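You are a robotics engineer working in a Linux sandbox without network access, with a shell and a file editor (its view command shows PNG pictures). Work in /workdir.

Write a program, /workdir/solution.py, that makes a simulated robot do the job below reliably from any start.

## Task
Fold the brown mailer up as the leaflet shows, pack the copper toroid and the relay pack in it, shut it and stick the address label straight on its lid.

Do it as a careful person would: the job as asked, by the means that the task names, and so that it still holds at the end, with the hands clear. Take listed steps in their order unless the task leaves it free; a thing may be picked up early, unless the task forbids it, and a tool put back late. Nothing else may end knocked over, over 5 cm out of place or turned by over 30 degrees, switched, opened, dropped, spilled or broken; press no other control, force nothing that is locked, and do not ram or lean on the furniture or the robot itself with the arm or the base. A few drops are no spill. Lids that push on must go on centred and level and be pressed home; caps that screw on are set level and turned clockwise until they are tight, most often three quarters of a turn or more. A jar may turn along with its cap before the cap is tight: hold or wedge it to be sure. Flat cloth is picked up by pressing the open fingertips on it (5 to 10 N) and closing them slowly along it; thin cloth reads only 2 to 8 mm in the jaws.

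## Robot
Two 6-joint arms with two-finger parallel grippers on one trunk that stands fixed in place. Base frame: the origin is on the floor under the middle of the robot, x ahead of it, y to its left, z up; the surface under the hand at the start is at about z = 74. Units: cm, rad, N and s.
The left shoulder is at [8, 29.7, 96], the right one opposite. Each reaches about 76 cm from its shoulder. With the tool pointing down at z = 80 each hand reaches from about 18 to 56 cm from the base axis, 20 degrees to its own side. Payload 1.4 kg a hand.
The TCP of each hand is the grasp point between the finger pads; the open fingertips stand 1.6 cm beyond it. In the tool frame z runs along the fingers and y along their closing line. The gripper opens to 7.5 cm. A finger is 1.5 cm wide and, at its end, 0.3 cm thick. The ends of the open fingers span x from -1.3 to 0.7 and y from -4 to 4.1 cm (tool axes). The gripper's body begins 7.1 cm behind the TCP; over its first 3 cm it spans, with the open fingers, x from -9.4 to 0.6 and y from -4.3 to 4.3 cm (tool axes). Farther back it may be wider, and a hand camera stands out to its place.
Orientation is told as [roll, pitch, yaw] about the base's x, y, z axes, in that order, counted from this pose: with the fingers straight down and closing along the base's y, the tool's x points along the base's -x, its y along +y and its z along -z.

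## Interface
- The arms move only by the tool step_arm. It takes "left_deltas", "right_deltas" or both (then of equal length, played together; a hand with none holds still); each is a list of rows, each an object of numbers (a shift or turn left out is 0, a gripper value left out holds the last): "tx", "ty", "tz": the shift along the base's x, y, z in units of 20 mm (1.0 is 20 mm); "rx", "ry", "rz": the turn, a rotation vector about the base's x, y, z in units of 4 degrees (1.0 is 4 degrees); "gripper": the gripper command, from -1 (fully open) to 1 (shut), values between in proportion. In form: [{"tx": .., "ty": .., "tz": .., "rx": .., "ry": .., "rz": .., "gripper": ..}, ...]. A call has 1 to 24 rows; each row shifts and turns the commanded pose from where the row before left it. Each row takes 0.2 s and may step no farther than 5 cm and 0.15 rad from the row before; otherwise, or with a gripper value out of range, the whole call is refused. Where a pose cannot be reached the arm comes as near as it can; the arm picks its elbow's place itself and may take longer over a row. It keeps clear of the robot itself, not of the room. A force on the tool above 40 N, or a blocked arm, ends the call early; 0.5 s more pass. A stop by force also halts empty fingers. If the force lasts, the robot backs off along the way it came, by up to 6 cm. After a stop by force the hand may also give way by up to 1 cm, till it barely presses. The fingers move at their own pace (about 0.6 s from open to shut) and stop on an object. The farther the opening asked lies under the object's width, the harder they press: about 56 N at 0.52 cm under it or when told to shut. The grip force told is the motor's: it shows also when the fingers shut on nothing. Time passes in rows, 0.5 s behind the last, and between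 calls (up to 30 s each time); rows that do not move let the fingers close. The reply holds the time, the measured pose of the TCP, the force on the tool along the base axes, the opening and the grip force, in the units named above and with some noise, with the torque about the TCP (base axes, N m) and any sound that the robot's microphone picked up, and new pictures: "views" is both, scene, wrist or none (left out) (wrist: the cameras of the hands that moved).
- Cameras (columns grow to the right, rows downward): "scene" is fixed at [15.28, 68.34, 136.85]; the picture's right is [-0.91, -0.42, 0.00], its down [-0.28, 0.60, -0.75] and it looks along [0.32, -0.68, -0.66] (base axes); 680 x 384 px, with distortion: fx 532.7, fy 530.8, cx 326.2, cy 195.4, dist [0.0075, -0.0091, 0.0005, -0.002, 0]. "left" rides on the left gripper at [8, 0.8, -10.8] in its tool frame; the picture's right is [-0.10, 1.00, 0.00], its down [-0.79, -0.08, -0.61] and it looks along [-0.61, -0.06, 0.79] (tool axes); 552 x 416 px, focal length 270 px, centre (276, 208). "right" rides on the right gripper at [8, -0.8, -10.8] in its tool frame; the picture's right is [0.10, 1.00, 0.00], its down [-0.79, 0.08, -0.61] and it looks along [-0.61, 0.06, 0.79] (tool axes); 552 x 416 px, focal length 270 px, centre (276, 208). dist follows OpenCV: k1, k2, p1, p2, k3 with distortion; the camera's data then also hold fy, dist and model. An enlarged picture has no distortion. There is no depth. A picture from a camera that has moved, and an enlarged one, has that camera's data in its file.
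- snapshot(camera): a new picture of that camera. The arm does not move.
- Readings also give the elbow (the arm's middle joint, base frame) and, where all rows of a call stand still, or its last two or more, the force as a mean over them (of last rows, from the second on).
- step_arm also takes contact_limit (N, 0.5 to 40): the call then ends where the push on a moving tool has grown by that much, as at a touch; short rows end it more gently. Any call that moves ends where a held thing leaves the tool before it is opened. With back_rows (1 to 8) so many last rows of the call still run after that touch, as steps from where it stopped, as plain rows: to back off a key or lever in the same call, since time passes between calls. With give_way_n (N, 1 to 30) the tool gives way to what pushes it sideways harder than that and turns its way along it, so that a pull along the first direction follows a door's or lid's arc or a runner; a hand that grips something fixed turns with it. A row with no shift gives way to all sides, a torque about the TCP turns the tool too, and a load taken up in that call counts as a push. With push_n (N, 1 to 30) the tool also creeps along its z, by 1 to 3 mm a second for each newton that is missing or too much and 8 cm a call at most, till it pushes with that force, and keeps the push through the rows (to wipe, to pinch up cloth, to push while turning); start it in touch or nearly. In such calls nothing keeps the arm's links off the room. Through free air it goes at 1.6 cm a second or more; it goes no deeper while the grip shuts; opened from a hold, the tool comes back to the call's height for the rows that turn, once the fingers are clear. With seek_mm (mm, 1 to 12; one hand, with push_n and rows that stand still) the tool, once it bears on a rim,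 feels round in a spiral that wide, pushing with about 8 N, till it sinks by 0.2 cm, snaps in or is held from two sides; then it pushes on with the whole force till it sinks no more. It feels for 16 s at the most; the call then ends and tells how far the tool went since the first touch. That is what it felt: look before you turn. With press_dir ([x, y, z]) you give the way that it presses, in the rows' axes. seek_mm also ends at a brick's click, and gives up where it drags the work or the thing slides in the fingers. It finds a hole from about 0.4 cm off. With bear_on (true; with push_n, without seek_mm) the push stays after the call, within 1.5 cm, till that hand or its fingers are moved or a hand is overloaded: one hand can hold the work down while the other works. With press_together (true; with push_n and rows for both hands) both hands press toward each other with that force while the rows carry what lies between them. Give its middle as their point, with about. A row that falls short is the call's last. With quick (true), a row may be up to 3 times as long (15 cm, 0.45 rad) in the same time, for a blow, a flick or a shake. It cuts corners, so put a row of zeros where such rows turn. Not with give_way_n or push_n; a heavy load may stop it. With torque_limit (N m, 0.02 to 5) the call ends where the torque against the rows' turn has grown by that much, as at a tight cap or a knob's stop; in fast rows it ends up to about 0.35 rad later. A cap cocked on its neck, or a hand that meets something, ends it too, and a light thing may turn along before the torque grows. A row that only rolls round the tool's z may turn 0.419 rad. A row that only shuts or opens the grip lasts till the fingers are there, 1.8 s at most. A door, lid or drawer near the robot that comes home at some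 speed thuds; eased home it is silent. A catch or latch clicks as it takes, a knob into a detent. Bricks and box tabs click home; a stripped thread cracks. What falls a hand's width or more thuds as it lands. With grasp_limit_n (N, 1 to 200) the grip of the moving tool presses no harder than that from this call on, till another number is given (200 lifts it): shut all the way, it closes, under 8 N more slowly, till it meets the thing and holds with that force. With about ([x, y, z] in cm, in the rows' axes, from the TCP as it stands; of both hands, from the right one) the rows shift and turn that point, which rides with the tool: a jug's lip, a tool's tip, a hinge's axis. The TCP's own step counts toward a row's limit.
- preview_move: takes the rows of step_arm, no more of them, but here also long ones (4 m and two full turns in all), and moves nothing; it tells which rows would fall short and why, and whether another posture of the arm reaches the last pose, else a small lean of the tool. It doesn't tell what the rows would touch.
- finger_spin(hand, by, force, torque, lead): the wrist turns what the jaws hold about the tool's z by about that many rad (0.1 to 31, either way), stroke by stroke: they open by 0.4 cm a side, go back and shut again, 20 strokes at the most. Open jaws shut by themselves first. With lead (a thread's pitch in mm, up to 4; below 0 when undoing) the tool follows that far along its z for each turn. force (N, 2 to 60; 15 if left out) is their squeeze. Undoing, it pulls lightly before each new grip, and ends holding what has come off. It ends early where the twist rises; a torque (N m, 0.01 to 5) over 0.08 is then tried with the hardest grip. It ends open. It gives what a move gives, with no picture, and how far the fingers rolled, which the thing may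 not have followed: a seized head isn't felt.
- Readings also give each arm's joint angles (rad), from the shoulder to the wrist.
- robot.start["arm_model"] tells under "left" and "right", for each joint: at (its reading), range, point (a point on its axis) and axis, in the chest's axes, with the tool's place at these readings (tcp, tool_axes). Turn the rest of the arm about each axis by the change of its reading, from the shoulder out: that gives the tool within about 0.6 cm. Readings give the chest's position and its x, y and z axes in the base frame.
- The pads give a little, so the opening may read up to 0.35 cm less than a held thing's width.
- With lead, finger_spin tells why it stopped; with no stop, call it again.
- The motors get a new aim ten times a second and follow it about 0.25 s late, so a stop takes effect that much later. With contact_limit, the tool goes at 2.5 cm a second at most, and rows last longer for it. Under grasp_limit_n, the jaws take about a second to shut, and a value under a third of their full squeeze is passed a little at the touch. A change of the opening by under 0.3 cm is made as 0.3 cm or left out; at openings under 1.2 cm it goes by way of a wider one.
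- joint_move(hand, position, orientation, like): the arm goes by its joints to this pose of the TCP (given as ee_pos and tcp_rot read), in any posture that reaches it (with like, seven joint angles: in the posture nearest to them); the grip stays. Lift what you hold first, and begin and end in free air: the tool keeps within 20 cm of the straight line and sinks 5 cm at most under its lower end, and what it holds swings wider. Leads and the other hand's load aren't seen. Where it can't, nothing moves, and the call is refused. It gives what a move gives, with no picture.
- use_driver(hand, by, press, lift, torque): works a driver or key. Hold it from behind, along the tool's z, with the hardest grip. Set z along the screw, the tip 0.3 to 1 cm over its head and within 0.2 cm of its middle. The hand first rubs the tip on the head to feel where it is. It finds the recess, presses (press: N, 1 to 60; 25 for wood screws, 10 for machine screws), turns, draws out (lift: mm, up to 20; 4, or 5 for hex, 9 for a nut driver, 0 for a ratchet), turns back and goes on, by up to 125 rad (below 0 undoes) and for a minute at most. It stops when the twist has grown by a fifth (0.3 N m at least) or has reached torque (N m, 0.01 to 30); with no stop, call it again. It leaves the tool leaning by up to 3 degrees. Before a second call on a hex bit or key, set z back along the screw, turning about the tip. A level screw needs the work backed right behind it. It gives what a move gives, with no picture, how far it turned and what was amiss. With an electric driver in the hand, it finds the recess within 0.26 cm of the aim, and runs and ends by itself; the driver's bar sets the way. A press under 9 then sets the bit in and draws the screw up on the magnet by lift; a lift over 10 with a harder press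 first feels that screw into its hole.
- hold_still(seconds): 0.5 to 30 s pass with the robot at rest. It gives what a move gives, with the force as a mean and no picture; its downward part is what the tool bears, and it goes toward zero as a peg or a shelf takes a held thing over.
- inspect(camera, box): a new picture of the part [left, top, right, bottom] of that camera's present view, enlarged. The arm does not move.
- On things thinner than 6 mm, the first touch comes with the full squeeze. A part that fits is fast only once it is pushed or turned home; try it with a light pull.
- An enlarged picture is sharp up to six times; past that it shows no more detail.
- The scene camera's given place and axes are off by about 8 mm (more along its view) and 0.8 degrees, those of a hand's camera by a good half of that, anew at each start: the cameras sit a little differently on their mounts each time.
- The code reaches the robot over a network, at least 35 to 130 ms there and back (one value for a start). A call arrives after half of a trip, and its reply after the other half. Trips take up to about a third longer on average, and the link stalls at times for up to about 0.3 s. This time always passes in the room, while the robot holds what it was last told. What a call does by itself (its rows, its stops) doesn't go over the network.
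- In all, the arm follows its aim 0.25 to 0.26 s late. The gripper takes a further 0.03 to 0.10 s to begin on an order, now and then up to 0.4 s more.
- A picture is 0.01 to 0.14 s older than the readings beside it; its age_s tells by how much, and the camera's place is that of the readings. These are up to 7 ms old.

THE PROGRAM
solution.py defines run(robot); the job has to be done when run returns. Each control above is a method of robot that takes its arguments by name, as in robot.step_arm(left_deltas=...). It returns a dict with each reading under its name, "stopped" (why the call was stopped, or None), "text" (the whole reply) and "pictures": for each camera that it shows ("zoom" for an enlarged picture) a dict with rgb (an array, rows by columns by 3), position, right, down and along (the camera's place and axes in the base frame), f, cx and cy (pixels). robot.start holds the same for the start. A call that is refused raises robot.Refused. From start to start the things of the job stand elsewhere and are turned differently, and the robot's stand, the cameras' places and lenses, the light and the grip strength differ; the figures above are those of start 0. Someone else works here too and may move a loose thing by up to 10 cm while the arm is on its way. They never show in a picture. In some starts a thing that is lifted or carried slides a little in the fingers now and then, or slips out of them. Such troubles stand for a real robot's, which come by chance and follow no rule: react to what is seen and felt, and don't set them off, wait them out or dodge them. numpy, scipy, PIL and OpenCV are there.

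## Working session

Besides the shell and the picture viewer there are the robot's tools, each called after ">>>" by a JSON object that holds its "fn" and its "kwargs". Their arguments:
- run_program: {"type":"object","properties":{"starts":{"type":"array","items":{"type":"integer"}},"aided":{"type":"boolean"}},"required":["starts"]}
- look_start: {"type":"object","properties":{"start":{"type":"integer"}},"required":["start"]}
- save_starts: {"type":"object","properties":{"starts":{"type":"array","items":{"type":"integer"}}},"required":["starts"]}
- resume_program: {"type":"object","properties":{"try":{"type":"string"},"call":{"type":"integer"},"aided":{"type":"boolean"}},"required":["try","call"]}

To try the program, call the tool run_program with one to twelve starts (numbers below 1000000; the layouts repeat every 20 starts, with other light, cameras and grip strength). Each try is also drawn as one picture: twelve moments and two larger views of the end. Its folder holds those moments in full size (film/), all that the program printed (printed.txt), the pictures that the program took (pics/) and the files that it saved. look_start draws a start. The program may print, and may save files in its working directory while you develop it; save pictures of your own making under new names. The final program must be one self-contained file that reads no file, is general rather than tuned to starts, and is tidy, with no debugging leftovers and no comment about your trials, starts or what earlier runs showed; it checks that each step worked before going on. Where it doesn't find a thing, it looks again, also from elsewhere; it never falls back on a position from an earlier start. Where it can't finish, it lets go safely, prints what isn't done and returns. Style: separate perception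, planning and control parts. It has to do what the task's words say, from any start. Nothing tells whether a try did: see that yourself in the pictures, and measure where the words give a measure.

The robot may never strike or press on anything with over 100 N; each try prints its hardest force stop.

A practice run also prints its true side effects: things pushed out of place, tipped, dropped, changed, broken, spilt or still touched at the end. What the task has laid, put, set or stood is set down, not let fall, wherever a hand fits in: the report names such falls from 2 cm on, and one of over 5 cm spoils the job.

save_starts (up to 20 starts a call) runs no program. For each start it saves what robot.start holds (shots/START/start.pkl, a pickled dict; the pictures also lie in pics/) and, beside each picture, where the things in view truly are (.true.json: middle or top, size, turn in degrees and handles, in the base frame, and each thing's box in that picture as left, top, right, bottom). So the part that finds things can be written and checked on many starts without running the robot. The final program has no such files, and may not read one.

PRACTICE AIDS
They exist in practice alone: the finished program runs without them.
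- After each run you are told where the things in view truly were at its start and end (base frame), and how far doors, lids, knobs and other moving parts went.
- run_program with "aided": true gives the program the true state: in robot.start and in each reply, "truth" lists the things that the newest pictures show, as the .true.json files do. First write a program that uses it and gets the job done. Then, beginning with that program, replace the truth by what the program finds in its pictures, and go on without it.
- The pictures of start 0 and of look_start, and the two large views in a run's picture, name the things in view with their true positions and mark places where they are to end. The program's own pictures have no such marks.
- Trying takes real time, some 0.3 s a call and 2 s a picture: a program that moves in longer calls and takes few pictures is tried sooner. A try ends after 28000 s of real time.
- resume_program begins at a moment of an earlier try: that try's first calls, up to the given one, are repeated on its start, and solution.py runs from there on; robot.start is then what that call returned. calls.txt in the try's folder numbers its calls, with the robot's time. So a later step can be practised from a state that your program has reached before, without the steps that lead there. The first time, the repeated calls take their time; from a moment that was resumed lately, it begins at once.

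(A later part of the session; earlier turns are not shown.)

```bash
cd /workdir && wc -l src/*.py && cat src/10_mailer.py src/20_belief.py src/60_job.py
```

```text
   182 src/00_head.py
    92 src/10_mailer.py
   208 src/20_belief.py
   214 src/21_survey.py
   219 src/22_tracking.py
   144 src/30_reach.py
   118 src/32_routes.py
   210 src/35_strokes.py
   364 src/36_pushes.py
   196 src/37_places.py
   223 src/38_things.py
   233 src/40_control.py
   203 src/45_watching.py
   357 src/50_folding.py
   172 src/55_things.py
   260 src/60_job.py
  3395 total
# ---------------------------------------------------------------- the mailer's shape
# Its frame: origin under the middle of the base, x to the right, y to the back, z up.

CARD = 0.15
HALF_LENGTH, HALF_WIDTH, HEIGHT = 8.83, 4.55, 5.62
SIDES = {"left": -1, "right": 1}


def _mirrored(half):
    return half + [(-u, v) for u, v in reversed(half)]


def _panels():
    """name: (parent, point on the hinge, hinge axis, outline when flat)."""
    notch = [(1.1 * math.cos(a), -10.2 + 1.1 * math.sin(a)) for a in rad([0, 25, 50, 77])]
    tuck = [(5.07 + 2.2 * math.cos(a), 21.82 + 2.2 * math.sin(a)) for a in rad([0, 22.5, 45, 67.5, 90])]
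    panels = {
        "base": (None, (0, 0), X, _mirrored([(8.83, -4.55), (8.83, 4.55)])),
        "front": ("base", (0, -4.55), -X, _mirrored(notch[::-1] + [(8.6, -10.2), (8.6, -4.55)])),
        "back": ("base", (0, 4.55), X, _mirrored([(8.6, 4.55), (8.6, 10.17)])),
        "lid": ("back", (0, 10.17), X, _mirrored([(7.8, 10.17), (7.8, 18.98)])),
        "tuck": ("lid", (0, 18.88), X, _mirrored([(7.27, 18.88)] + tuck)),
    }
    ear = [(8.5, 4.9), (12.25, 4.9), (12.66, 5.3), (12.66, 8.39), (10.2, 9.85), (8.5, 9.97)]
    wing = [(7.7, 10.45), (8.6, 10.6), (9.6, 11.08), (10.64, 11.92), (11.6, 13.0), (12.44, 14.2), (12.44, 16.62),
            (7.7, 18.42)]
    for side, s in SIDES.items():
        def add(name, parent, outline, hinge):
            points = [(s * u, v) for u, v in outline]
            panels[side + " " + name] = (parent, (s * hinge, 0), -s * Y, points[::s])
        add("outer", "base", [(8.83, -4.72), (14.52, -4.72), (14.52, 4.72), (8.83, 4.72)], 8.83)
        add("top", side + " outer", [(14.44, -4.3), (15.11, -4.3), (15.11, 4.3), (14.44, 4.3)], 14.44)
        add("inner", side + " top", [(15.11, -4.28), (20.58, -4.02), (20.58, 4.02), (15.11, 4.28)], 15.11)
        add("back ear", "back", ear, 8.5)
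        add("front ear", "front", [(u, -v) for u, v in reversed(ear)], 8.5)
        add("wing", "lid", wing, 7.7)
    return {name: (parent, vec(*hinge, CARD / 2), axis, np.array([(u, v, CARD / 2) for u, v in outline]))
            for name, (parent, hinge, axis, outline) in panels.items()}


PANELS = _panels()
PANEL_NAMES = list(PANELS)
HINGES = PANEL_NAMES[1:]
WINGS = ("left wing", "right wing")


def tilted(angle):
    """The mailer's pose when it is tilted about its back edge."""
    return turn_about(HALF_WIDTH * Y, -angle * X)


def panel_poses(angles):
    """For each panel, the transform from the flat blank to its place at these hinge angles and this tilt."""
    poses = {"base": tilted(angles.get("tilt", 0.0))}
    for name in HINGES:
        parent, point, axis, _ = PANELS[name]
        angle = angles.get(name, 0.0)
        poses[name] = poses[parent] @ turn_about(point, axis * angle) if angle else poses[parent]
    return poses


def family(name):
    """A panel and all that hang on it."""
    return [name] + [member for child in HINGES if PANELS[child][0] == name for member in family(child)]


def _scatter(outline, spacing=0.8):
    edge = [a + (b - a) * share for a, b in zip(outline, np.roll(outline, -1, 0))
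            for share in np.arange(0, 1, spacing / np.linalg.norm(b - a))]
    low, high = outline.min(0), outline.max(0)
    grid = np.array([(u, v, low[2]) for u in np.arange(low[0], high[0], spacing) for v in np.arange(low[1], high[1], spacing)])
    return np.vstack([edge, grid[inside_polygon(outline, grid)]])


PANEL_POINTS = {name: _scatter(panel[3]) for name, panel in PANELS.items()}


def mailer_points(angles, names=PANEL_NAMES):
    """Points all over the named panels at these hinge angles."""
    poses = panel_poses(angles)
    return np.vstack([apply(poses[name], PANEL_POINTS[name]) for name in names])


def lies_flat(spot, angles):
    """Whether this spot of the blank still lies on the table."""
    poses, point = panel_poses(angles), vec(*spot, CARD / 2)[None]
    return any(inside_polygon(PANELS[name][3], point)[0] and apply(poses[name], point)[0, 2] < 0.6 for name in PANELS)


def slope(angles, name):
    """How far a panel has turned from the table."""
    return 0.0 if name == "base" else angles[name] + slope(angles, PANELS[name][0])
# ---------------------------------------------------------------- perception: cameras and estimation


class Picture:
    """An undistorted picture with its pinhole model and the pose that the robot reads for it."""

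    def __init__(self, data, source):
        self.source = source
        self.f, self.centre = data["f"], vec(data["cx"] - 0.5, data["cy"] - 0.5)
        self.rgb = np.ascontiguousarray(data["rgb"])
        if np.any(data.get("dist", 0)):
            matrix = lambda fy: np.array([[self.f, 0, self.centre[0]], [0, fy, self.centre[1]], [0, 0, 1]])
            self.rgb = cv2.undistort(self.rgb, matrix(data["fy"]), np.array(data["dist"]), None, matrix(self.f))
        axes = np.array([data["right"], data["down"], data["along"]]).T
        self.read = pose(data["position"], Rotation.from_matrix(axes).as_matrix())
        self.pose, self.sleeves = self.read, np.zeros((0, 3))  # points along the white links of the robot's arms
        self.size = vec(*self.rgb.shape[1::-1])
        self.smooth = cv2.GaussianBlur(self.rgb.astype(np.float32), (0, 0), 0.7) + 4
        self.warmth = 1 - self.smooth[..., 2] / self.smooth[..., 0]

    def colours(self):
        return Colours(self)

    def project(self, points):
        local = apply(inv(self.pose), points)
        return local[..., :2] / np.maximum(local[..., 2:], 1e-3) * self.f + self.centre

    def covered(self):
        """Where the arms' white links may be in the way."""
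        mask = np.zeros(self.rgb.shape[:2], np.uint8)
        for pixel, depth in zip(self.project(self.sleeves), apply(inv(self.pose), self.sleeves)[:, 2]):
            if depth > 6 and np.abs(pixel).max() < 1e4:
                cv2.circle(mask, pixel.astype(int).tolist(), int(5.5 * self.f / depth), 1, -1)
        return mask > 0

    def rays(self, pixels):
        flat = (np.asarray(pixels, float) - self.centre) / self.f
        return np.concatenate([flat, np.ones_like(flat[..., :1])], -1) @ self.pose[:3, :3].T

    def on_level(self, pixels, height):
        """Where the rays of these pixels meet a level plane."""
        rays = self.rays(pixels)
        return self.pose[:3, 3] + rays * (height - self.pose[2, 3]) / rays[..., 2:]

    def gradients(self, points, normals):
        """How the pixel of each point moves along its normal as the point moves in the room."""
        local = apply(inv(self.pose), points)
        along = -np.sum(normals * local[:, :2], 1) / local[:, 2]
        return (np.c_[normals, along] * self.f / local[:, 2:]) @ self.pose[:3, :3].T


def disc(radius):
    return cv2.getStructuringElement(cv2.MORPH_ELLIPSE, (2 * int(round(radius)) + 1,) * 2)


class Colours:
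    """Masks of a picture's colours, judged against the pale table."""

    def __init__(self, picture):
        rgb = picture.smooth
        bright = rgb.max(2)
        pale = (picture.warmth < 0.3) & (bright > 0.6 * np.percentile(bright, 95))
        ground = np.median(rgb[pale], 0) if pale.mean() > 0.02 else np.percentile(bright, 95) * vec(1, 0.95, 0.87)
        red, green, blue = np.moveaxis(rgb / ground, -1, 0)
        self.light = green
        self.dark = np.maximum(red, blue) < 0.42
        self.pale = (np.abs(np.log(blue / red)) < 0.2) & (green > 0.55)
        sleeve = picture.covered() & (blue > 0.75 * red)
        self.hidden = cv2.dilate(np.uint8((bright < 85) & (blue > 0.66 * red) | sleeve), np.ones((5, 5)))
        self.pale &= ~sleeve
        self.card = (blue < 0.75 * red) & (red < 1.4 * green) & (red > green) & (red > 0.45)
        self.brown = (blue < 0.66 * red) & (red < 1.6 * green)
        self.copper = (red > 1.55 * green) & (blue < 0.8 * green + 0.04) & (red > 0.25)
        self.purple = (red > 1.12 * green + 0.03) & (blue > 1.1 * green + 0.03)


def sample(image, pixels, border=0.0):
    pixels = pixels.astype(np.float32)
    return cv2.remap(image, pixels[..., 0], pixels[..., 1], cv2.INTER_LINEAR, borderValue=[border] * 3)


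def twisted(t, twist):
    """A pose shifted, and turned about its own origin, along the base's axes."""
    return pose(t[:3, 3] + twist[:3], rot(twist[3:]) @ t[:3, :3])


def gravity_torques(tool, points, axes):
    """Rough torque (N m) that the links' weight puts on each joint."""
    centres = [points[0], (points[1] + points[2]) / 2, (points[2] + points[3]) / 2, points[4], points[5],
               apply(tool, [-4.4, 0, -10])]
    weights = vec(0, 1.4, 1.0, 0.45, 0.4, 0.7) * 0.0981
    return vec(*[np.cross(weights[j:] @ (np.array(centres[j:]) - points[j]), -Z) @ axes[j] for j in range(6)])


def error_basis(kinematics, q, drive):
    """Twists of the true tool against the read one, a column for each unknown of unit variance:
    joint offsets, the tool's seat, sag, play (drive: each joint's last direction) and the arm's footing."""
    tool, points, axes = kinematics.chain(q)
    joints = np.vstack([np.cross(axes, tool[:3, 3] - points).T, axes.T]) * rad(1)
    seat = np.kron(np.diag([0.4, rad(1.5)]), tool[:3, :3])
    sag = joints * gravity_torques(tool, points, axes) * vec(0, 0.1, 0.1, 1, 1, 0)
    shift = np.eye(6, 3) * 0.3
    lean = np.vstack([np.cross(np.eye(3), tool[:3, 3] - points[0]).T, np.eye(3)]) * rad(0.6)
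    return np.hstack([joints * 1.5, seat, sag[:, 1:5], joints * drive * 0.15, shift, lean])


class Belief:
    """Gaussian estimate of both arms' errors, the scene camera's error and the mailer's state."""

    SIZES = {"left": 28, "right": 28, "left jitter": 6, "right jitter": 6, "scene": 6, "box": 6,
             "hinges": len(HINGES)}
    JITTER = np.r_[[0.06] * 3, [rad(0.17)] * 3]

    def __init__(self):
        ends = np.cumsum(list(self.SIZES.values()))
        self.part = {name: np.arange(end - size, end) for (name, size), end in zip(self.SIZES.items(), ends)}
        self.forget()

    def forget(self):
        self.mean = np.zeros(sum(self.SIZES.values()))
        self.cov = np.eye(len(self.mean))
        self.reset("scene", 0, np.r_[[0.9] * 3, [rad(0.8)] * 3])
        self.reset("hinges", 0, 2e-3)
        for hand in HANDS:
            self.hand_moved(hand)

    def reset(self, part, mean, sigma):
        index = self.part[part] if isinstance(part, str) else np.atleast_1d(part)
        self.mean[index] = mean
        self.cov[index, :] = self.cov[:, index] = 0
        self.cov[index, index] = np.square(sigma)

    def loosen(self, part, sigma):
        index = self.part[part] if isinstance(part, str) else np.atleast_1d(part)
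        self.cov[index, index] += np.square(sigma)

    def hand_moved(self, hand):
        self.reset(hand + " jitter", 0, self.JITTER)

    def nudged(self, shift, turn):
        """Notes that the mailer may have slid by so many cm and degrees."""
        self.loosen("box", [shift, shift, 0, 0, 0, rad(turn)])

    def hinge(self, name):
        return self.part["hinges"][HINGES.index(name)]

    def put(self, frame, shift, turn):
        """Takes the mailer to lie on the table in this frame, within so many cm and degrees."""
        self.reset("box", np.r_[frame[:2, 3], TABLE_Z, 0, 0, yaw_of(frame)], [shift, shift, 0.02, 1e-3, 1e-3, rad(turn)])

    def expect(self, name, angle, sigma):
        self.reset(self.hinge(name), rad(angle), rad(sigma))

    @property
    def box(self):
        state = self.mean[self.part["box"]]
        return pose(state[:3], rot(np.r_[state[3:5], 0]) @ rot(Z * state[5]))

    @property
    def angles(self):
        return dict(zip(HINGES, self.mean[self.part["hinges"]]))

    def arm_error(self, hand, basis):
        return basis @ self.mean[self.part[hand]] + self.mean[self.part[hand + " jitter"]]

    def place_camera(self, picture):
        """Sets the picture's true pose; returns its twist's Jacobian and the point that it turns about."""
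        jacobian = np.zeros((6, len(self.mean)))
        if picture.source == "scene":
            picture.pose = twisted(picture.read, self.mean[self.part["scene"]])
            jacobian[:, self.part["scene"]] = np.eye(6)
            return jacobian, picture.pose[:3, 3]
        tool = twisted(picture.tool, self.arm_error(picture.source, picture.basis))
        picture.pose = tool @ picture.mount
        jacobian[:, self.part[picture.source]] = picture.basis
        jacobian[:, self.part[picture.source + " jitter"]] = np.eye(6)
        return jacobian, tool[:3, 3]

    def take_over(self, other):
        self.mean, self.cov = other.mean.copy(), other.cov.copy()

    def copy(self):
        other = Belief()
        other.take_over(self)
        return other


def find_fingertips(picture, mount):
    """The camera's mount, shifted so that the open fingertips lie where a close-up shows them; or None."""
    corners = np.array([[0.55, s * 3.87, TIP - 0.02] for s in (-1, 1)])
    found, width = [], int(picture.size[0]) // 2
    for left in (0, width):
        bright = picture.smooth[:, left:left + width].max(2)
        finger, ground = np.percentile(bright, 3), np.percentile(bright[:len(bright) // 2], 50)
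        labels = cv2.connectedComponents(cv2.morphologyEx(np.uint8(bright < 0.6 * finger + 0.4 * ground), cv2.MORPH_OPEN, disc(2)))[1]
        counts = np.bincount(labels[-1])[1:]
        if not counts.any():
            return None
        rows, columns = np.nonzero(labels == 1 + np.argmax(counts))
        found.append(vec(left + columns[rows < rows.min() + 0.005 * picture.f].mean(), rows.min() - 0.5))

    def misses(shift):
        picture.pose = pose(shift) @ mount
        return np.r_[(picture.project(corners) - found).ravel(), shift]

    fit = least_squares(misses, np.zeros(3))
    return pose(fit.x) @ mount if np.linalg.norm(fit.x) < 2.8 and np.abs(fit.fun[:4]).max() < 0.015 * picture.f else None
# ---------------------------------------------------------------- the job


class Job:
    """Decides from the state of things what is to be done next."""

    MOST_TRIES = 6

    def __init__(self, robot):
        self.rig = Rig(robot)
        self.belief, self.room = self.rig.belief, self.rig.room
        self.watcher = Watcher(self.rig)
        self.bench = Bench(self.rig, self.watcher)
        self.handling = Handling(self.bench)
        self.tries, self.done, self.parked, self.layout = collections.Counter(), set(), set(), None
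        self.moving = []  # the hinges that the present task may move
        self.misses, self.front_was = 0, -90.0  # tries that have not raised the front wall, and its angle before the last
        self.unchecked = False  # whether an item has been handled since the last look into the mailer
        self.laying = None  # the plan for laying the label, once it has been taken

    def angle(self, name):
        return deg(self.belief.angles[name])

    @property
    def handy(self):
        """Whether the front wall can be gripped."""
        return self.angle("front") > 55 and self.angle("lid") < 66

    def short(self, name, wanted, enough):
        """Whether a panel needs more folding; after some tries a smaller angle will do."""
        return self.angle(name) < (wanted if self.tries[name] < 3 else enough)

    def next_task(self):
        """The next task's name, what does it, and the hinges that it may move; None when all is done."""
        open_sides = [side for side in ("right", "left") if side + " outer" not in self.watcher.locked]
        if "calibration" not in self.done:
            return "calibration", self.calibrate, []
        if "clearing" not in self.done:
            return "clearing", self.clear_the_way, []
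        if len(open_sides) == 2 and self.angle("back") < 9 and self.angle("front") < (70 if self.tries["folding over"] < 3 else 55):
            return "front", self.fold_front, ["front"]
        if len(open_sides) == 2 and ("back" not in self.done or self.angle("back") < 50):
            return "back", self.fold_back, ["back", "lid"]
        for side, end in [(side, "back") for side in open_sides] + [(side, "front") for side in open_sides[::-1]]:
            name = f"{side} {end} ear"
            if self.short(name, 82, 77):
                return name, functools.partial(self.fold_ear, side, end), [end, name]
        if open_sides and self.angle("back") < (81 if self.tries["uprighting"] < 2 else 0):
            return "uprighting", self.upright_back, ["back"]
        if open_sides:
            return "rolling", functools.partial(self.roll, open_sides), ["back"]
        if self.unchecked:
            return "contents", self.check_contents, []
        for item in ITEMS:
            if item.name not in self.done:
                return item.name, functools.partial(self.pack, item), []
        if self.angle("lid") < 40:
            for side in ("right", "left"):
                if self.short(side + " wing", 82, 79):
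                    return side + " wing", functools.partial(self.fold_wing, side), ["lid", side + " wing"]
            if self.short("tuck", 50, 42):
                return "tuck", self.fold_tuck, ["lid", "tuck", *WINGS]
        if self.angle("lid") < 66:
            return "lid", self.shut, ["lid", "tuck"]
        if self.short("lid", 86, 78):
            return "lid", self.press_lid, ["lid"]
        if "label" not in self.done:
            return "label", self.stick_label, ["lid"]
        if "smoothing" not in self.done:
            return "smoothing", self.smooth_label, ["lid"]
        return None

    def work(self):
        """Carries out one task after the other, and looks after each what it has achieved."""
        while (task := self.next_task()) is not None:
            name, action, self.moving = task
            self.tries[name] += 1
            if self.tries[name] > self.MOST_TRIES + {"front": 20, "back": 4}.get(name, 0):
                raise Trouble(f"{name}: it did not work out in several tries")
            try:
                action()
                self.bench.release(*HANDS)
                self.room.caution = 0.0
            except Trouble as trouble:
                print(f"{name}: {trouble}")
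                self.bench.back_off()
            self.review(self.moving)

    def review(self, hinges):
        """Measures the mailer anew; tries again if that fails."""
        for _ in range(2):
            try:
                return self.watcher.observe(hinges)
            except Trouble as trouble:
                print(f"looking: {trouble}")
                self.bench.back_off()
        return self.watcher.observe(hinges)

    def prepare(self, planner):
        """A planner's plan for the mailer where it lies; first moves it if there is none, or if it lies awkwardly."""
        goal, home, reached = None, self.layout.home, []
        near = lambda a, b: gap(a, b)[0] < 0.9 and gap(a, b)[1] < rad(3)
        suits = lambda frame: not any(near(frame, other) for other in reached) and planner(frame) is not None
        for moves in range(10):
            box = self.belief.box
            plan, cost = planner(box), awkwardness(box, home)
            if plan is not None and (cost < 4 or moves > 4 or not self.handy):
                return plan
            if goal is not None and near(box, goal):
                reached.append(goal)
            if goal is None or not suits(goal):
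                goal = best_frame(self.room, home, self.belief.angles, suits)
            if plan is not None and (goal is None or cost < awkwardness(goal, home) + 4):
                return planner(box)
            if goal is None:
                break
            self.move(goal)
        raise Trouble("there is no room for the hands")

    def stroke(self, ways):
        """The first of some ways to work on a panel that there is room for, once the mailer lies well."""
        return self.prepare(lambda frame: fitting(self.room, frame, ways(self.belief.angles), self.belief.angles))

    def move(self, goal):
        angles = self.belief.angles
        path = plan_slide(self.room, self.belief.box, goal, angles)
        carry = Carry(self.room, path, angles) if self.handy else None
        if carry is not None and len(carry.path) > 1:
            self.bench.carry(carry)
        else:
            self.bench.slide(Slide(self.room, path, angles))
        self.review(["front"] if self.angle("front") > 5 else [])

    def calibrate(self):
        self.watcher.calibrate()
        self.done.add("calibration")

    def clear_the_way(self):
        """Chooses where the mailer is to be folded, and moves an item that is in the way or hard to reach from there."""
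        for item in set(ITEMS) - set(self.watcher.places):
            self.watcher.search_item(item)
        self.layout = self.layout or Layout(self.room, self.belief.box)
        for item, place in self.watcher.places.items():
            if item.name not in self.parked and not self.layout.suits(self.room, item, place) and self.park(item):
                self.tries["clearing"] = 0
                return self.parked.add(item.name)
        self.done.add("clearing")

    def park(self, item):
        """Moves an item to a better spot; tells whether there was a way."""
        card = standing_card(self.belief.box, [self.belief.angles])
        planner = functools.partial(plan_parking, self.room, item, layout=self.layout, card=card)
        if planner(self.watcher.places[item]) is None:
            return False
        self.handling.transfer(item, planner, False)
        return True

    def fold_front(self):
        self.misses += self.angle("front") < self.front_was + 4
        self.front_was = self.angle("front")
        hands = HANDS if (self.belief.box[1, 3] > -2) == (self.misses // 3 % 2 == 0) else HANDS[::-1]
        fold, *pinch = self.stroke(functools.partial(front_wall_raisings, hands)).chosen
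        if pinch:
            return self.bench.pinch(*pinch, self.misses)
        self.tries["folding over"] += 1
        self.bench.fold_over(fold)

    def fold_back(self):
        wall = self.angle("back")
        if wall < 9:
            self.bench.tilt_base(self.stroke(base_tilts))
        elif wall < 58:
            self.bench.push(self.stroke(lambda angles: itertools.chain(back_wall_pushes(angles, 132), back_wall_pushes(angles, 85) if wall < 25 else ())))
        else:
            self.bench.push(self.stroke(wall_creases), 20)
            self.done.add("back")

    def fold_ear(self, side, end):
        if end == "back":
            self.bench.push(self.stroke(functools.partial(back_ear_pushes, side)), 2)
        else:
            self.bench.swing(self.stroke(functools.partial(front_ear_swings, side)), 2)

    def upright_back(self):
        self.bench.push(self.stroke(back_wall_uprightings), 10)

    def roll(self, sides):
        plan = self.stroke(functools.partial(rolls, sides))
        self.moving += family(plan.hand + " outer")
        self.bench.roll(plan)

    def pack(self, item):
        planner = lambda place, box: plan_packing(self.room, item, place, box, self.belief.angles)
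        if item not in self.watcher.places:
            self.watcher.search_item(item)
        place = self.watcher.places[item]
        if planner(place, self.belief.box) is None and not self.layout.can_pack(self.room, item, place) and self.park(item):
            return
        self.prepare(lambda box: planner(self.watcher.places[item], box))
        self.unchecked = True
        self.handling.transfer(item, lambda place: planner(place, self.belief.box), True)
        self.watcher.forget_item(item)

    def check_contents(self):
        inside = self.watcher.contents()
        for item in inside:
            self.watcher.forget_item(item)
        self.done = self.done - {item.name for item in ITEMS} | {item.name for item in inside}
        self.unchecked, self.tries["contents"] = False, 0

    def fold_wing(self, side):
        self.bench.swing(self.stroke(functools.partial(wing_swings, side)), 25)

    def fold_tuck(self):
        self.bench.swing(self.stroke(tuck_swings), 25)

    def shut(self):
        plan, hinges = self.stroke(shuttings), self.moving
        self.moving = hinges + ["back", *WINGS]
        self.bench.shut(plan)
        self.moving = hinges

    def press_lid(self):
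        self.bench.press_lid(*self.prepare(lambda box: lid_press(self.room, box, (0, -2), 13)))

    def stick_label(self):
        if self.laying is None:
            self.watcher.find_label_again()
            takers = list(itertools.islice((peel for peel in peels() if peel.can_take(self.room, self.watcher.label)), 4))
            takers = takers[(self.tries["label"] - 1) // 2:] or takers
            peel = self.prepare(lambda box: next((peel for peel in takers if fitting(self.room, box, layings(peel), self.belief.angles)), None))
            self.handling.peel(peel)
            self.laying = fitting(self.room, self.belief.box, layings(peel), self.belief.angles)
        if not self.handling.hover(self.laying):
            self.laying = None
            raise Trouble("the fingers did not get the label")
        self.done.add("label")
        self.handling.lay(self.laying)

    def smooth_label(self):
        label = self.watcher.label_on_lid()
        if label is None:
            self.done.remove("label")
            raise Trouble("the label is not on the lid")
        self.handling.smooth(label)
        self.done.add("smoothing")


def run(robot):
    job = Job(robot)
    try:
        job.watcher.find_mounts()
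        job.watcher.survey()
        job.work()
        print("The mailer is folded, packed, shut and labelled.")
    except Trouble as trouble:
        print(f"Not done: {trouble}")
        job.bench.back_off()
    with contextlib.suppress(Trouble):
        job.rig.travel(**{hand: rest_pose(hand) for hand in HANDS})
```

```bash
cd /workdir && cat src/50_folding.py
```

```text
# ---------------------------------------------------------------- control: working on the card


class Bench:
    """Both hands at work on the mailer."""

    def __init__(self, rig, watcher):
        self.rig, self.belief, self.room, self.arms = rig, rig.belief, rig.room, rig.arms
        self.watcher, self.holding = watcher, {}

    def play(self, frame, options=None, **paths):
        self.rig.play({hand: [step.within(frame) for step in path] for hand, path in paths.items()}, **options or {})

    def slide(self, plan):
        """Slides the mailer along a path under the fingertips, or between them."""
        off = lambda hand, k, distance: pose(plan.normals[hand][k] * distance) @ plan.tools[hand][k]
        step = lambda hand, k, share=1.0, way=np.zeros(3), more=0.0: Step(plan.tools[hand][k], force=share * plan.force(hand, k, way) + more)
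        tips = lambda: np.array([apply(self.arms[hand].tool, FINGERTIP) for hand in HANDS]) * [1, 1, 0]
        self.rig.travel(dict.fromkeys(HANDS, 0), **{hand: off(hand, 0, 3) for hand in HANDS})
        self.rig.settle(*HANDS, within=0.25, tries=2)
        self.watcher.look(*HANDS)
        self.rig.play({hand: [Step(off(hand, 0, distance)) for distance in (2, 1.1, 0.5, 0.15)]
                       + [step(hand, 0, share) for share in (0.3, 0.65, 1, 1)] for hand in HANDS})
        held, more = apply(inv(self.belief.box), tips()), np.zeros((2, 3))
        self.rig.play({hand: [step(hand, k + 1, way=way) for k, way in enumerate(np.diff(tools[:, :3, 3], axis=0))]
                       for hand, tools in plan.tools.items()})
        for _ in range(3):
            lags = apply(plan.path[-1], held) - tips()
            self.note("slid", "left", lags=lags[:, :2].ravel(), right=self.rig.reply["right_wrist_force"])
            if np.linalg.norm(lags, axis=1).max() < 0.6:
                break
            more = more * (np.sum(more * lags, 1, keepdims=True) > 0) + np.clip(lags, -0.8, 0.8)
            self.rig.play({hand: [step(hand, -1, way=lag, more=extra)] * 2 for hand, lag, extra in zip(HANDS, lags, more)})
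        (u, v, _), (x, y, _) = held[1] - held[0], np.diff(tips(), axis=0)[0]
        turn = math.atan2(y, x) - math.atan2(v, u)
        self.belief.put(level(*(tips().mean(0) - rot(Z * turn) @ held.mean(0))[:2], turn), 0.8, 4)
        self.rig.play({hand: [step(hand, -1, share) for share in (0.55, 0)] + [Step(off(hand, -1, distance)) for distance in (0.5, 1.5, 3)]
                       for hand in HANDS})

    def carry(self, plan):
        """Slides the mailer along a path by its front wall."""
        hand, grip = plan.hand, plan.grip
        self.take_hold(hand, grip, **{OTHER[hand]: rest_pose(OTHER[hand])})
        self.rig.play({hand: [Step(frame @ grip.tool) for frame in plan.path[1:]]})
        self.rig.settle(hand, within=0.2, tries=2)
        self.belief.put(plan.path[-1], 0.6, 3)
        self.holding[hand] = (plan.path[-1], grip)
        self.release(hand)

    def tip(self, hand, frame, own=(0, 0, TIP)):
        """Where a point of the tool is, in the mailer's frame."""
        return apply(inv(frame) @ self.arms[hand].tool, own)

    def stand_on(self, hand, frame, start, at, press):
        """Touches down gently; returns the press to ask for so that the force read comes to the wanted one."""
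        gentle = press - 7
        self.play(frame, **{hand: touch_down(start, gentle, at)})
        return float(np.clip(press + gentle - self.rig.reply[hand + "_wrist_force"][2], gentle, press + 2))

    def pinch(self, plan, attempt):
        """Shuts the fingers of one hand on a panel's edge, from try to try a little differently, and raises it."""
        hand, name, other = plan.hand, plan.edge.name, OTHER[plan.hand]
        self.rig.travel({hand: OPEN}, **{hand: self.belief.box @ raised(plan.start(), 3.5), other: rest_pose(other)})
        self.watcher.look(hand)
        frame, angle = self.belief.box, self.belief.angles[name] * (self.belief.angles[name] > rad(4))
        start, at = plan.start(angle, attempt), plan.standing if angle else plan.middle
        self.rig.go(speed=1, **{hand: frame @ raised(start, 0.7 + plan.edge.length * math.sin(angle))})
        self.rig.settle(hand, within=0.1)
        if angle:
            self.rig.go(speed=0.5, **{hand: frame @ raised(start, 0.7)})
        press = self.stand_on(hand, frame, start, at, plan.TRIES[attempt % len(plan.TRIES)][2])
        self.play(frame, plan.SQUEEZE, **{hand: [Step(start, 6.0, -Z * press, at)] * 5})
        path = plan.rolling(start, plan.FIRST_ROLL * np.arange(1, 5) / 4, press + 2)
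        self.play(frame, plan.SQUEEZE, **{hand: path})
        self.note("catch", hand, attempt=attempt, press=press, squeeze=self.rig.reply[hand + "_finger_force"])
        if self.arms[hand].opening < plan.WIDTH + 0.4 or self.rig.reply[hand + "_finger_force"] < 4:
            self.open_pinch(hand, frame, path[-1])
            raise Trouble("the fingers did not catch the edge")
        path = plan.rolling(start, np.r_[plan.FIRST_ROLL, np.linspace(plan.FIRST_ROLL, plan.roll, 9)], press + 2)
        self.play(frame, plan.SQUEEZE, **{hand: path})
        self.rig.robot.hold_still(seconds=10)
        self.note("rolled", hand)
        self.open_pinch(hand, frame, path[-1])
        self.belief.expect(name, deg(angle) + 11, 8)

    def open_pinch(self, hand, frame, last):
        self.play(frame, **{hand: [Step(last.target, width, last.force * share, last.at)
                                   for width, share in ((last.width, 0.6), (OPEN, 0.5), (OPEN, 0.4), (OPEN, 0))]})
        self.play(frame, dict(grasp_limit_n=200), **{hand: [Step(raised(last.target, z)) for z in (0.5, 1.5, 3)]})
        self.belief.nudged(0.5, 2)

    def fold_over(self, plan, end=143, dwell=8):
        """Pushes a raised panel over to an angle, so that its crease takes a set."""
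        hand, holder, edge, frame = plan.hand, OTHER[plan.hand], plan.edge, self.belief.box
        start = self.belief.angles[edge.name]
        depth = min(plan.DEPTH, edge.length * math.sin(start) - 0.3)
        self.rig.travel(dict.fromkeys(HANDS, 0), **{hand: frame @ plan.tool(start, -1.5, 1.0), holder: frame @ plan.hold.approach})
        path = [Step(plan.tool(start, depth * k, beyond)) for k, beyond in ((0, 0.9), (1, 0.9), (1, 0.7), (1, 0.4), (1, 0.1))]
        path += [Step(plan.tool(start, depth), force=-edge.out * push) for push in (1.5, 3)]
        self.play(frame, **{hand: path, holder: plan.hold.taking()})
        self.holding[holder] = (frame, plan.hold)
        angles = np.r_[np.arange(deg(start) + 5, 55, 5), np.arange(max(60, deg(start) + 5), end, 9), end]
        extra = 0.0
        for part in np.split(angles, np.searchsorted(angles, [65, 100, 130])):
            path = [Step(plan.tool(rad(a), np.interp(a, [45, 85], [depth, plan.DEPTH])),
                         force=edge.direction(rad(a + 90)) * edge.moment / (edge.length - plan.DEPTH)
                         - edge.out * (np.interp(a, [30, 70], [3, 0]) + extra * math.sin(rad(a))) - Z * np.interp(a, [140, 175], [0, 5]))
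                    for a in part]
            if path:
                self.play(frame, **{hand: path})
                lag = self.tip(hand, frame, plan.corner) - apply(path[-1].target, plan.corner)
                extra += 1.5 * (lag @ edge.out) * (part[-1] > 80)
                self.note("at", hand, angle=part[-1], lag=lag)
        self.rig.robot.hold_still(seconds=dwell)
        path = [Step(plan.tool(rad(a), plan.DEPTH)) for a in np.arange(end - 14, 75, -14)]
        self.play(frame, **{hand: path + [Step(pose(edge.out * 0.5 * k + Z * 0.9 * k) @ path[-1].target) for k in (1, 2, 3)]})
        self.belief.nudged(0.2, 1)
        self.belief.expect(edge.name, 0.56 * end, 7)

    def take_hold(self, holder, hold, widths=None, **goals):
        """Brings the holding hand to its hold, unless it is there already; the other hand goes to its goal."""
        widths = dict(widths or {})
        there = holder in self.holding and gap(self.holding[holder][1].tool, hold.tool)[0] < 0.1
        self.release(*goals, *[] if there else [holder])
        if not there:
            widths[holder], goals[holder] = hold.width, self.belief.box @ hold.approach
        if goals:
            self.rig.travel(widths, **goals)
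        if not there:
            self.rig.settle(holder, within=0.15, tries=2)
            self.watcher.look(holder)
            self.take_down(holder, hold)
        if OTHER[holder] in widths:
            self.rig.settle(OTHER[holder], within=0.25, tries=2)
            self.watcher.look(OTHER[holder])

    def take_down(self, holder, hold):
        """Takes the holding hand from its approach to its hold."""
        self.holding[holder] = (self.belief.box, hold)
        self.play(self.belief.box, **{holder: hold.taking()})
        self.belief.nudged(0.2, 1.5)
        self.note("held", holder)
        if isinstance(hold, Grip) and self.arms[holder].opening < 0.1:
            raise Trouble(f"the holding hand missed the {hold.touched[0]}")
        if isinstance(hold, FrontGrip):
            self.belief.expect("front", 89, 2)

    def release(self, *hands):
        """Takes these hands off the mailer, if they hold it."""
        held = {hand: self.holding.pop(hand) for hand in hands if hand in self.holding}
        for part in (lambda hold: hold.loosening(), lambda hold: hold.leaving()):
            paths = {hand: [step.within(frame) for step in part(hold)] for hand, (frame, hold) in held.items() if part(hold)}
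            if paths:
                self.rig.play(paths)
        for _, hold in held.values():
            if isinstance(hold, FrontGrip) and not self.watcher.locked:
                self.belief.expect("front", deg(hold.wall), 4)

    def reach_in(self, plan):
        first = plan.stages[0]
        self.play(self.belief.box, **{plan.hand: [Step(plan.drawn_back(first, share)) for share in (0.75, 0.5, 0.3, 0.15, 0, 0)]})

    def push(self, plan, dwell=0):
        first = plan.stages[0]
        self.take_hold(OTHER[plan.hand], plan.hold, {plan.hand: first.width}, **{plan.hand: self.belief.box @ plan.drawn_back(first)})
        self.reach_in(plan)
        self.sweep(plan)
        self.come_back(plan, plan.stages[-1], dwell)

    def swing(self, plan, dwell):
        """Creases a panel by gripping it and turning it about its hinge."""
        hand, (first, gripped) = plan.hand, plan.stages[:2]
        self.take_hold(OTHER[hand], plan.hold, {hand: first.width}, **{hand: self.belief.box @ plan.drawn_back(first)})
        self.reach_in(plan)
        self.play(self.belief.box, **{hand: [plan.step(gripped)] * 4})
        self.note("gripped", hand)
        if self.arms[hand].opening < 0.1:
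            raise Trouble(f"the fingers missed the {plan.panel}")
        try:
            self.sweep(plan, 1, feedback=plan.panel in WINGS)
        except Trouble:
            self.come_back(plan, plan.nearest_stage(inv(self.belief.box) @ self.arms[hand].tool))
            raise
        self.come_back(plan, plan.stages[-1], dwell)
        self.release(OTHER[hand])
        self.belief.nudged(0.5, 2)

    def roll(self, plan):
        """Raises a side wall, rolls its strip over the ears and presses the tab home."""
        side, holder, s = plan.hand, OTHER[plan.hand], SIDES[plan.hand]
        axes = plan.stages[0].axes
        under = lambda out, height=0.0: placed(axes, vec(s * (19.2 + out), -2.6, 0.9 + height), tip_corner(axes, -Z))
        self.take_hold(holder, plan.hold, {side: 0}, **{side: self.belief.box @ under(3.5, 2)})
        frame, grip = self.belief.box, self.holding[holder][1]
        own = lambda steps: [step.within(inv(frame) @ self.holding[holder][0]) for step in steps]
        self.play(frame, **{holder: own(grip.rocking((1.5, 3.5, 5.5, 7.5, 9, 9))),
                            side: [Step(under(3.5, height)) for height in (1.5, 1, 0.6, 0.3, 0.1, 0)]})
        self.rig.settle(*HANDS, within=0.15, tries=2)
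        self.play(frame, **{side: [Step(under(out)) for out in (2.6, 1.7, 0.8, 0)]})
        self.note("under", side)
        self.play(frame, **{holder: own(grip.rocking((7.5, 5.5, 3.5, 1.5, 0)) + [Step(grip.tool, force=grip.force)]),
                            side: [plan.step(stage) for stage in plan.between(*plan.stages[:2], 0.7)]})
        self.sweep(plan, 1, feedback=False)
        self.note("curled", side)
        self.belief.nudged(0.4, 1.5)
        self.seat_tab(side, frame, plan.stages[-1].axes)
        for part in ("outer", "top", "inner", "front ear", "back ear"):
            self.belief.expect(f"{side} {part}", 89.5, 1)
            self.watcher.locked.add(f"{side} {part}")
        self.belief.expect("front", 88, 3)

    def seat_tab(self, side, frame, axes):
        """Squeezes a rolled wall and strokes it downward until its tab clicks."""
        astride, clicks = lambda z: placed(axes, vec(SIDES[side] * 8.4, 0, z), (0, 0, TIP)), self.rig.clicks
        self.play(frame, **{side: [Step(astride(1.6), 1.7)] * 2 + [Step(astride(1.9), 0)] * 4})
        for squeeze in (6, 7.5, 10, 12):
            self.play(frame, dict(grasp_limit_n=squeeze), **{side: [Step(astride(1.9), 0)] * 6})
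            self.note("light", side)
            if self.arms[side].opening < 0.6:
                break
            self.play(frame, **{side: [Step(astride(z), 0, -Z * squeeze * k) for z, k in ((1.6, 0.3), (1.3, 0.6), (1, 0.9), (0.7, 1.2), (0.7, 1.2))]})
            self.note("stroked", side)
            self.play(frame, dict(grasp_limit_n=200), **{side: [Step(astride(1.2), 0)] + [Step(astride(1.2), 1.6)] * 3})
            if self.rig.clicks > clicks:
                break
            self.play(frame, **{side: [Step(astride(1.9), 1.6)] * 2 + [Step(astride(1.9), 0)] * 4})
        self.play(frame, dict(grasp_limit_n=200), **{side: [Step(astride(1.4) @ pose(-Z * back), 3) for back in (0, 0, 1, 3, 5, 7)]})
        if self.rig.clicks == clicks:
            raise Trouble(f"the {side} wall's tab did not click")

    def shut(self, plan):
        """Leads the creased tuck in behind the front wall and presses the lid down."""
        hand, holder = plan.hand, OTHER[plan.hand]
        self.take_hold(holder, plan.hold, {hand: plan.WIDE}, **{hand: self.belief.box @ plan.approach})
        frame = self.belief.box
        try:
            self.play(frame, **{hand: plan.bending})
            self.note("wedged", hand)
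            self.keep_to(hand, frame, plan.leaning)
            self.note("leaned", hand)
            self.release(holder)
            self.keep_to(hand, frame, plan.leading)
            self.note("led", hand)
            self.play(frame, **{hand: plan.pressing})
            self.note("pressed", hand)
            if self.tip(hand, frame, plan.pressing[-1].at)[2] > HEIGHT + 1.1:
                raise Trouble("the lid did not go down")
            self.rig.robot.hold_still(seconds=30)
            for name in ("lid", "tuck", *WINGS):
                self.belief.expect(name, 90, 3)
        finally:
            self.belief.nudged(0.5, 2)
            last = self.arms[hand].goal
            self.rig.play({hand: [Step(last, force=-Z * press) for press in (4, 0)] + [Step(raised(last, z), OPEN) for z in (0.5, 1.5, 3)]})
            self.rig.rise(hand, TABLE_Z + 19)

    def press_lid(self, hand, hold):
        """Holds the lid down until its crease has taken a set."""
        self.rig.travel({hand: 0}, **{hand: self.belief.box @ raised(hold.tool, 4.5), OTHER[hand]: rest_pose(OTHER[hand])})
        self.play(self.belief.box, **{hand: [Step(raised(hold.tool, z), force=-Z * 3) for z in (3.5, 2.7, 2, 1.5)] + hold.taking()})
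        self.rig.robot.hold_still(seconds=30)
        self.note("pressed", hand)
        self.play(self.belief.box, **{hand: hold.leaving()})
        self.belief.expect("lid", 87, 4)

    def keep_to(self, hand, frame, path):
        """Plays a path bit by bit, pushing the harder the farther the fingers trail it."""
        more, way = np.zeros(3), unit(apply(path[-1].target, path[-1].at) - apply(path[0].target, path[0].at))
        for first in range(0, len(path), 2):
            part = path[first:first + 2]
            for _ in range(4):
                self.play(frame, **{hand: [Step(step.target, step.width, step.force + more, step.at) for step in part]})
                part = part[-1:]
                lag = apply(part[0].target, part[0].at) - self.tip(hand, frame, part[0].at)
                more = more + Push.GAIN * lag
                if np.linalg.norm(lag) < 0.25:
                    break
            self.note("kept", hand, lag=lag, more=more)
            if lag @ way > 0.9:
                raise Trouble("something is in the hand's way")

    def tilt_base(self, plan):
        """Creases the flat back wall so far that a finger gets under the tuck, and lifts it over; one hand always holds the base."""
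        hand, holder = plan.hand, OTHER[plan.hand]
        self.take_hold(hand, plan.grip, {holder: 0}, **{holder: self.belief.box @ plan.hold.approach})
        frame, grip = self.holding[hand]
        self.take_down(holder, plan.hold)
        self.play(frame, **{hand: grip.lifting(np.linspace(0, plan.tilt, 14)[1:])})
        self.rig.robot.hold_still(seconds=8)
        self.note("tilted", hand)
        self.play(frame, **{hand: grip.lifting(np.linspace(plan.tilt, 24, 7)[1:])})
        self.release(holder)
        self.play(frame, **{hand: grip.lifting(np.linspace(24, 0, 7)[1:])})
        self.play(frame, **{hand: [Step(grip.tool, force=grip.force)] * 2})
        self.belief.expect("back", 22, 6)
        self.belief.nudged(0.4, 2)
        self.take_hold(holder, plan.push.hold)
        self.note("handed", holder)
        self.push(plan.push)

    def act(self, plan, stages, more=np.zeros(3), then=()):
        """Takes the working hand through these stages of a push, and the holding hand along if it has to tilt the mailer."""
        paths = {plan.hand: [step.within(self.belief.box) for step in [plan.step(stage, more) for stage in stages] + list(then)]}
        if "tilt" in stages[0].angles:
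            frame, grip = self.holding[OTHER[plan.hand]]
            paths[OTHER[plan.hand]] = [step.within(frame) for step in grip.lifting([stage.angles["tilt"] for stage in stages])]
        self.rig.play(paths)

    def sweep(self, plan, first=0, feedback=True):
        """Carries out a push from one of its stages on; the holding hand stays down."""
        hand, frame = plan.hand, self.belief.box
        more = np.zeros(3)
        for a, b in zip(plan.stages[first:], plan.stages[first + 1:]):
            stages = plan.between(a, b)
            for _ in range(1 + plan.CORRECTIONS):
                self.act(plan, stages, more)
                lag = apply(plan.step(b).target, plan.tip(b)) - self.tip(hand, frame, plan.tip(b))
                more, stages = more + plan.GAIN * feedback * lag, [b]
                more *= min(1.0, 5 / (np.linalg.norm(more) + 1e-9))
                if (abs(lag @ plan.normal(b)) < 0.45 and np.linalg.norm(lag) < 0.8) or not feedback:
                    break
            self.note("at", hand, angles=np.array(list(b.angles.values())), lag=lag, more=more)
            if feedback and np.linalg.norm(lag) > 2:
                raise Trouble(f"the finger slipped on the {plan.panel}")

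    def come_back(self, plan, stage, dwell=0):
        """Lets the crease take its set, and follows the panel back from a stage."""
        hand, frame = plan.hand, self.belief.box
        if dwell:
            self.rig.robot.hold_still(seconds=dwell)
        self.note("pushed", hand)
        stages = [stage] + plan.returns
        self.act(plan, [stage for a, b in zip(stages, stages[1:]) for stage in plan.between(a, b, 2.0)])
        self.play(frame, **{hand: [Step(plan.drawn_back(stages[-1], share)) for share in (0, 0.2, 0.5, 1)]})
        self.belief.nudged(0.2, 1)
        for name, angle in stages[-1].angles.items():
            if name in HINGES and abs(rad(angle) - self.belief.angles[name]) > rad(3):
                self.belief.expect(name, angle, 8)

    def back_off(self):
        """After trouble: lets go of whatever the hands hold or press on, and draws them back."""
        card = cKDTree(apply(self.belief.box, mailer_points(self.belief.angles)))
        for hand in sorted(HANDS, key=lambda hand: hand in self.holding):
            arm = self.arms[hand]
            try:
                if hand in self.holding:
                    self.release(hand)
                elif card.query(apply(arm.tool, FINGERTIP))[0] < 3 or apply(arm.tool, FINGERTIP)[2] < TABLE_Z + 3:
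                    width = min(max(arm.opening + 1.5, 2.5), OPEN)
                    self.rig.play({hand: [Step(arm.tool @ pose(-Z * back), width) for back in (0, 0.3, 1, 2.5, 4, 5.5)]}, grasp_limit_n=200)
                self.rig.grip(hand, arm.width)
            except Trouble:
                self.rig.reset_command(hand)
        self.belief.nudged(0.8, 4)

    def note(self, *_, **__):
        pass
```

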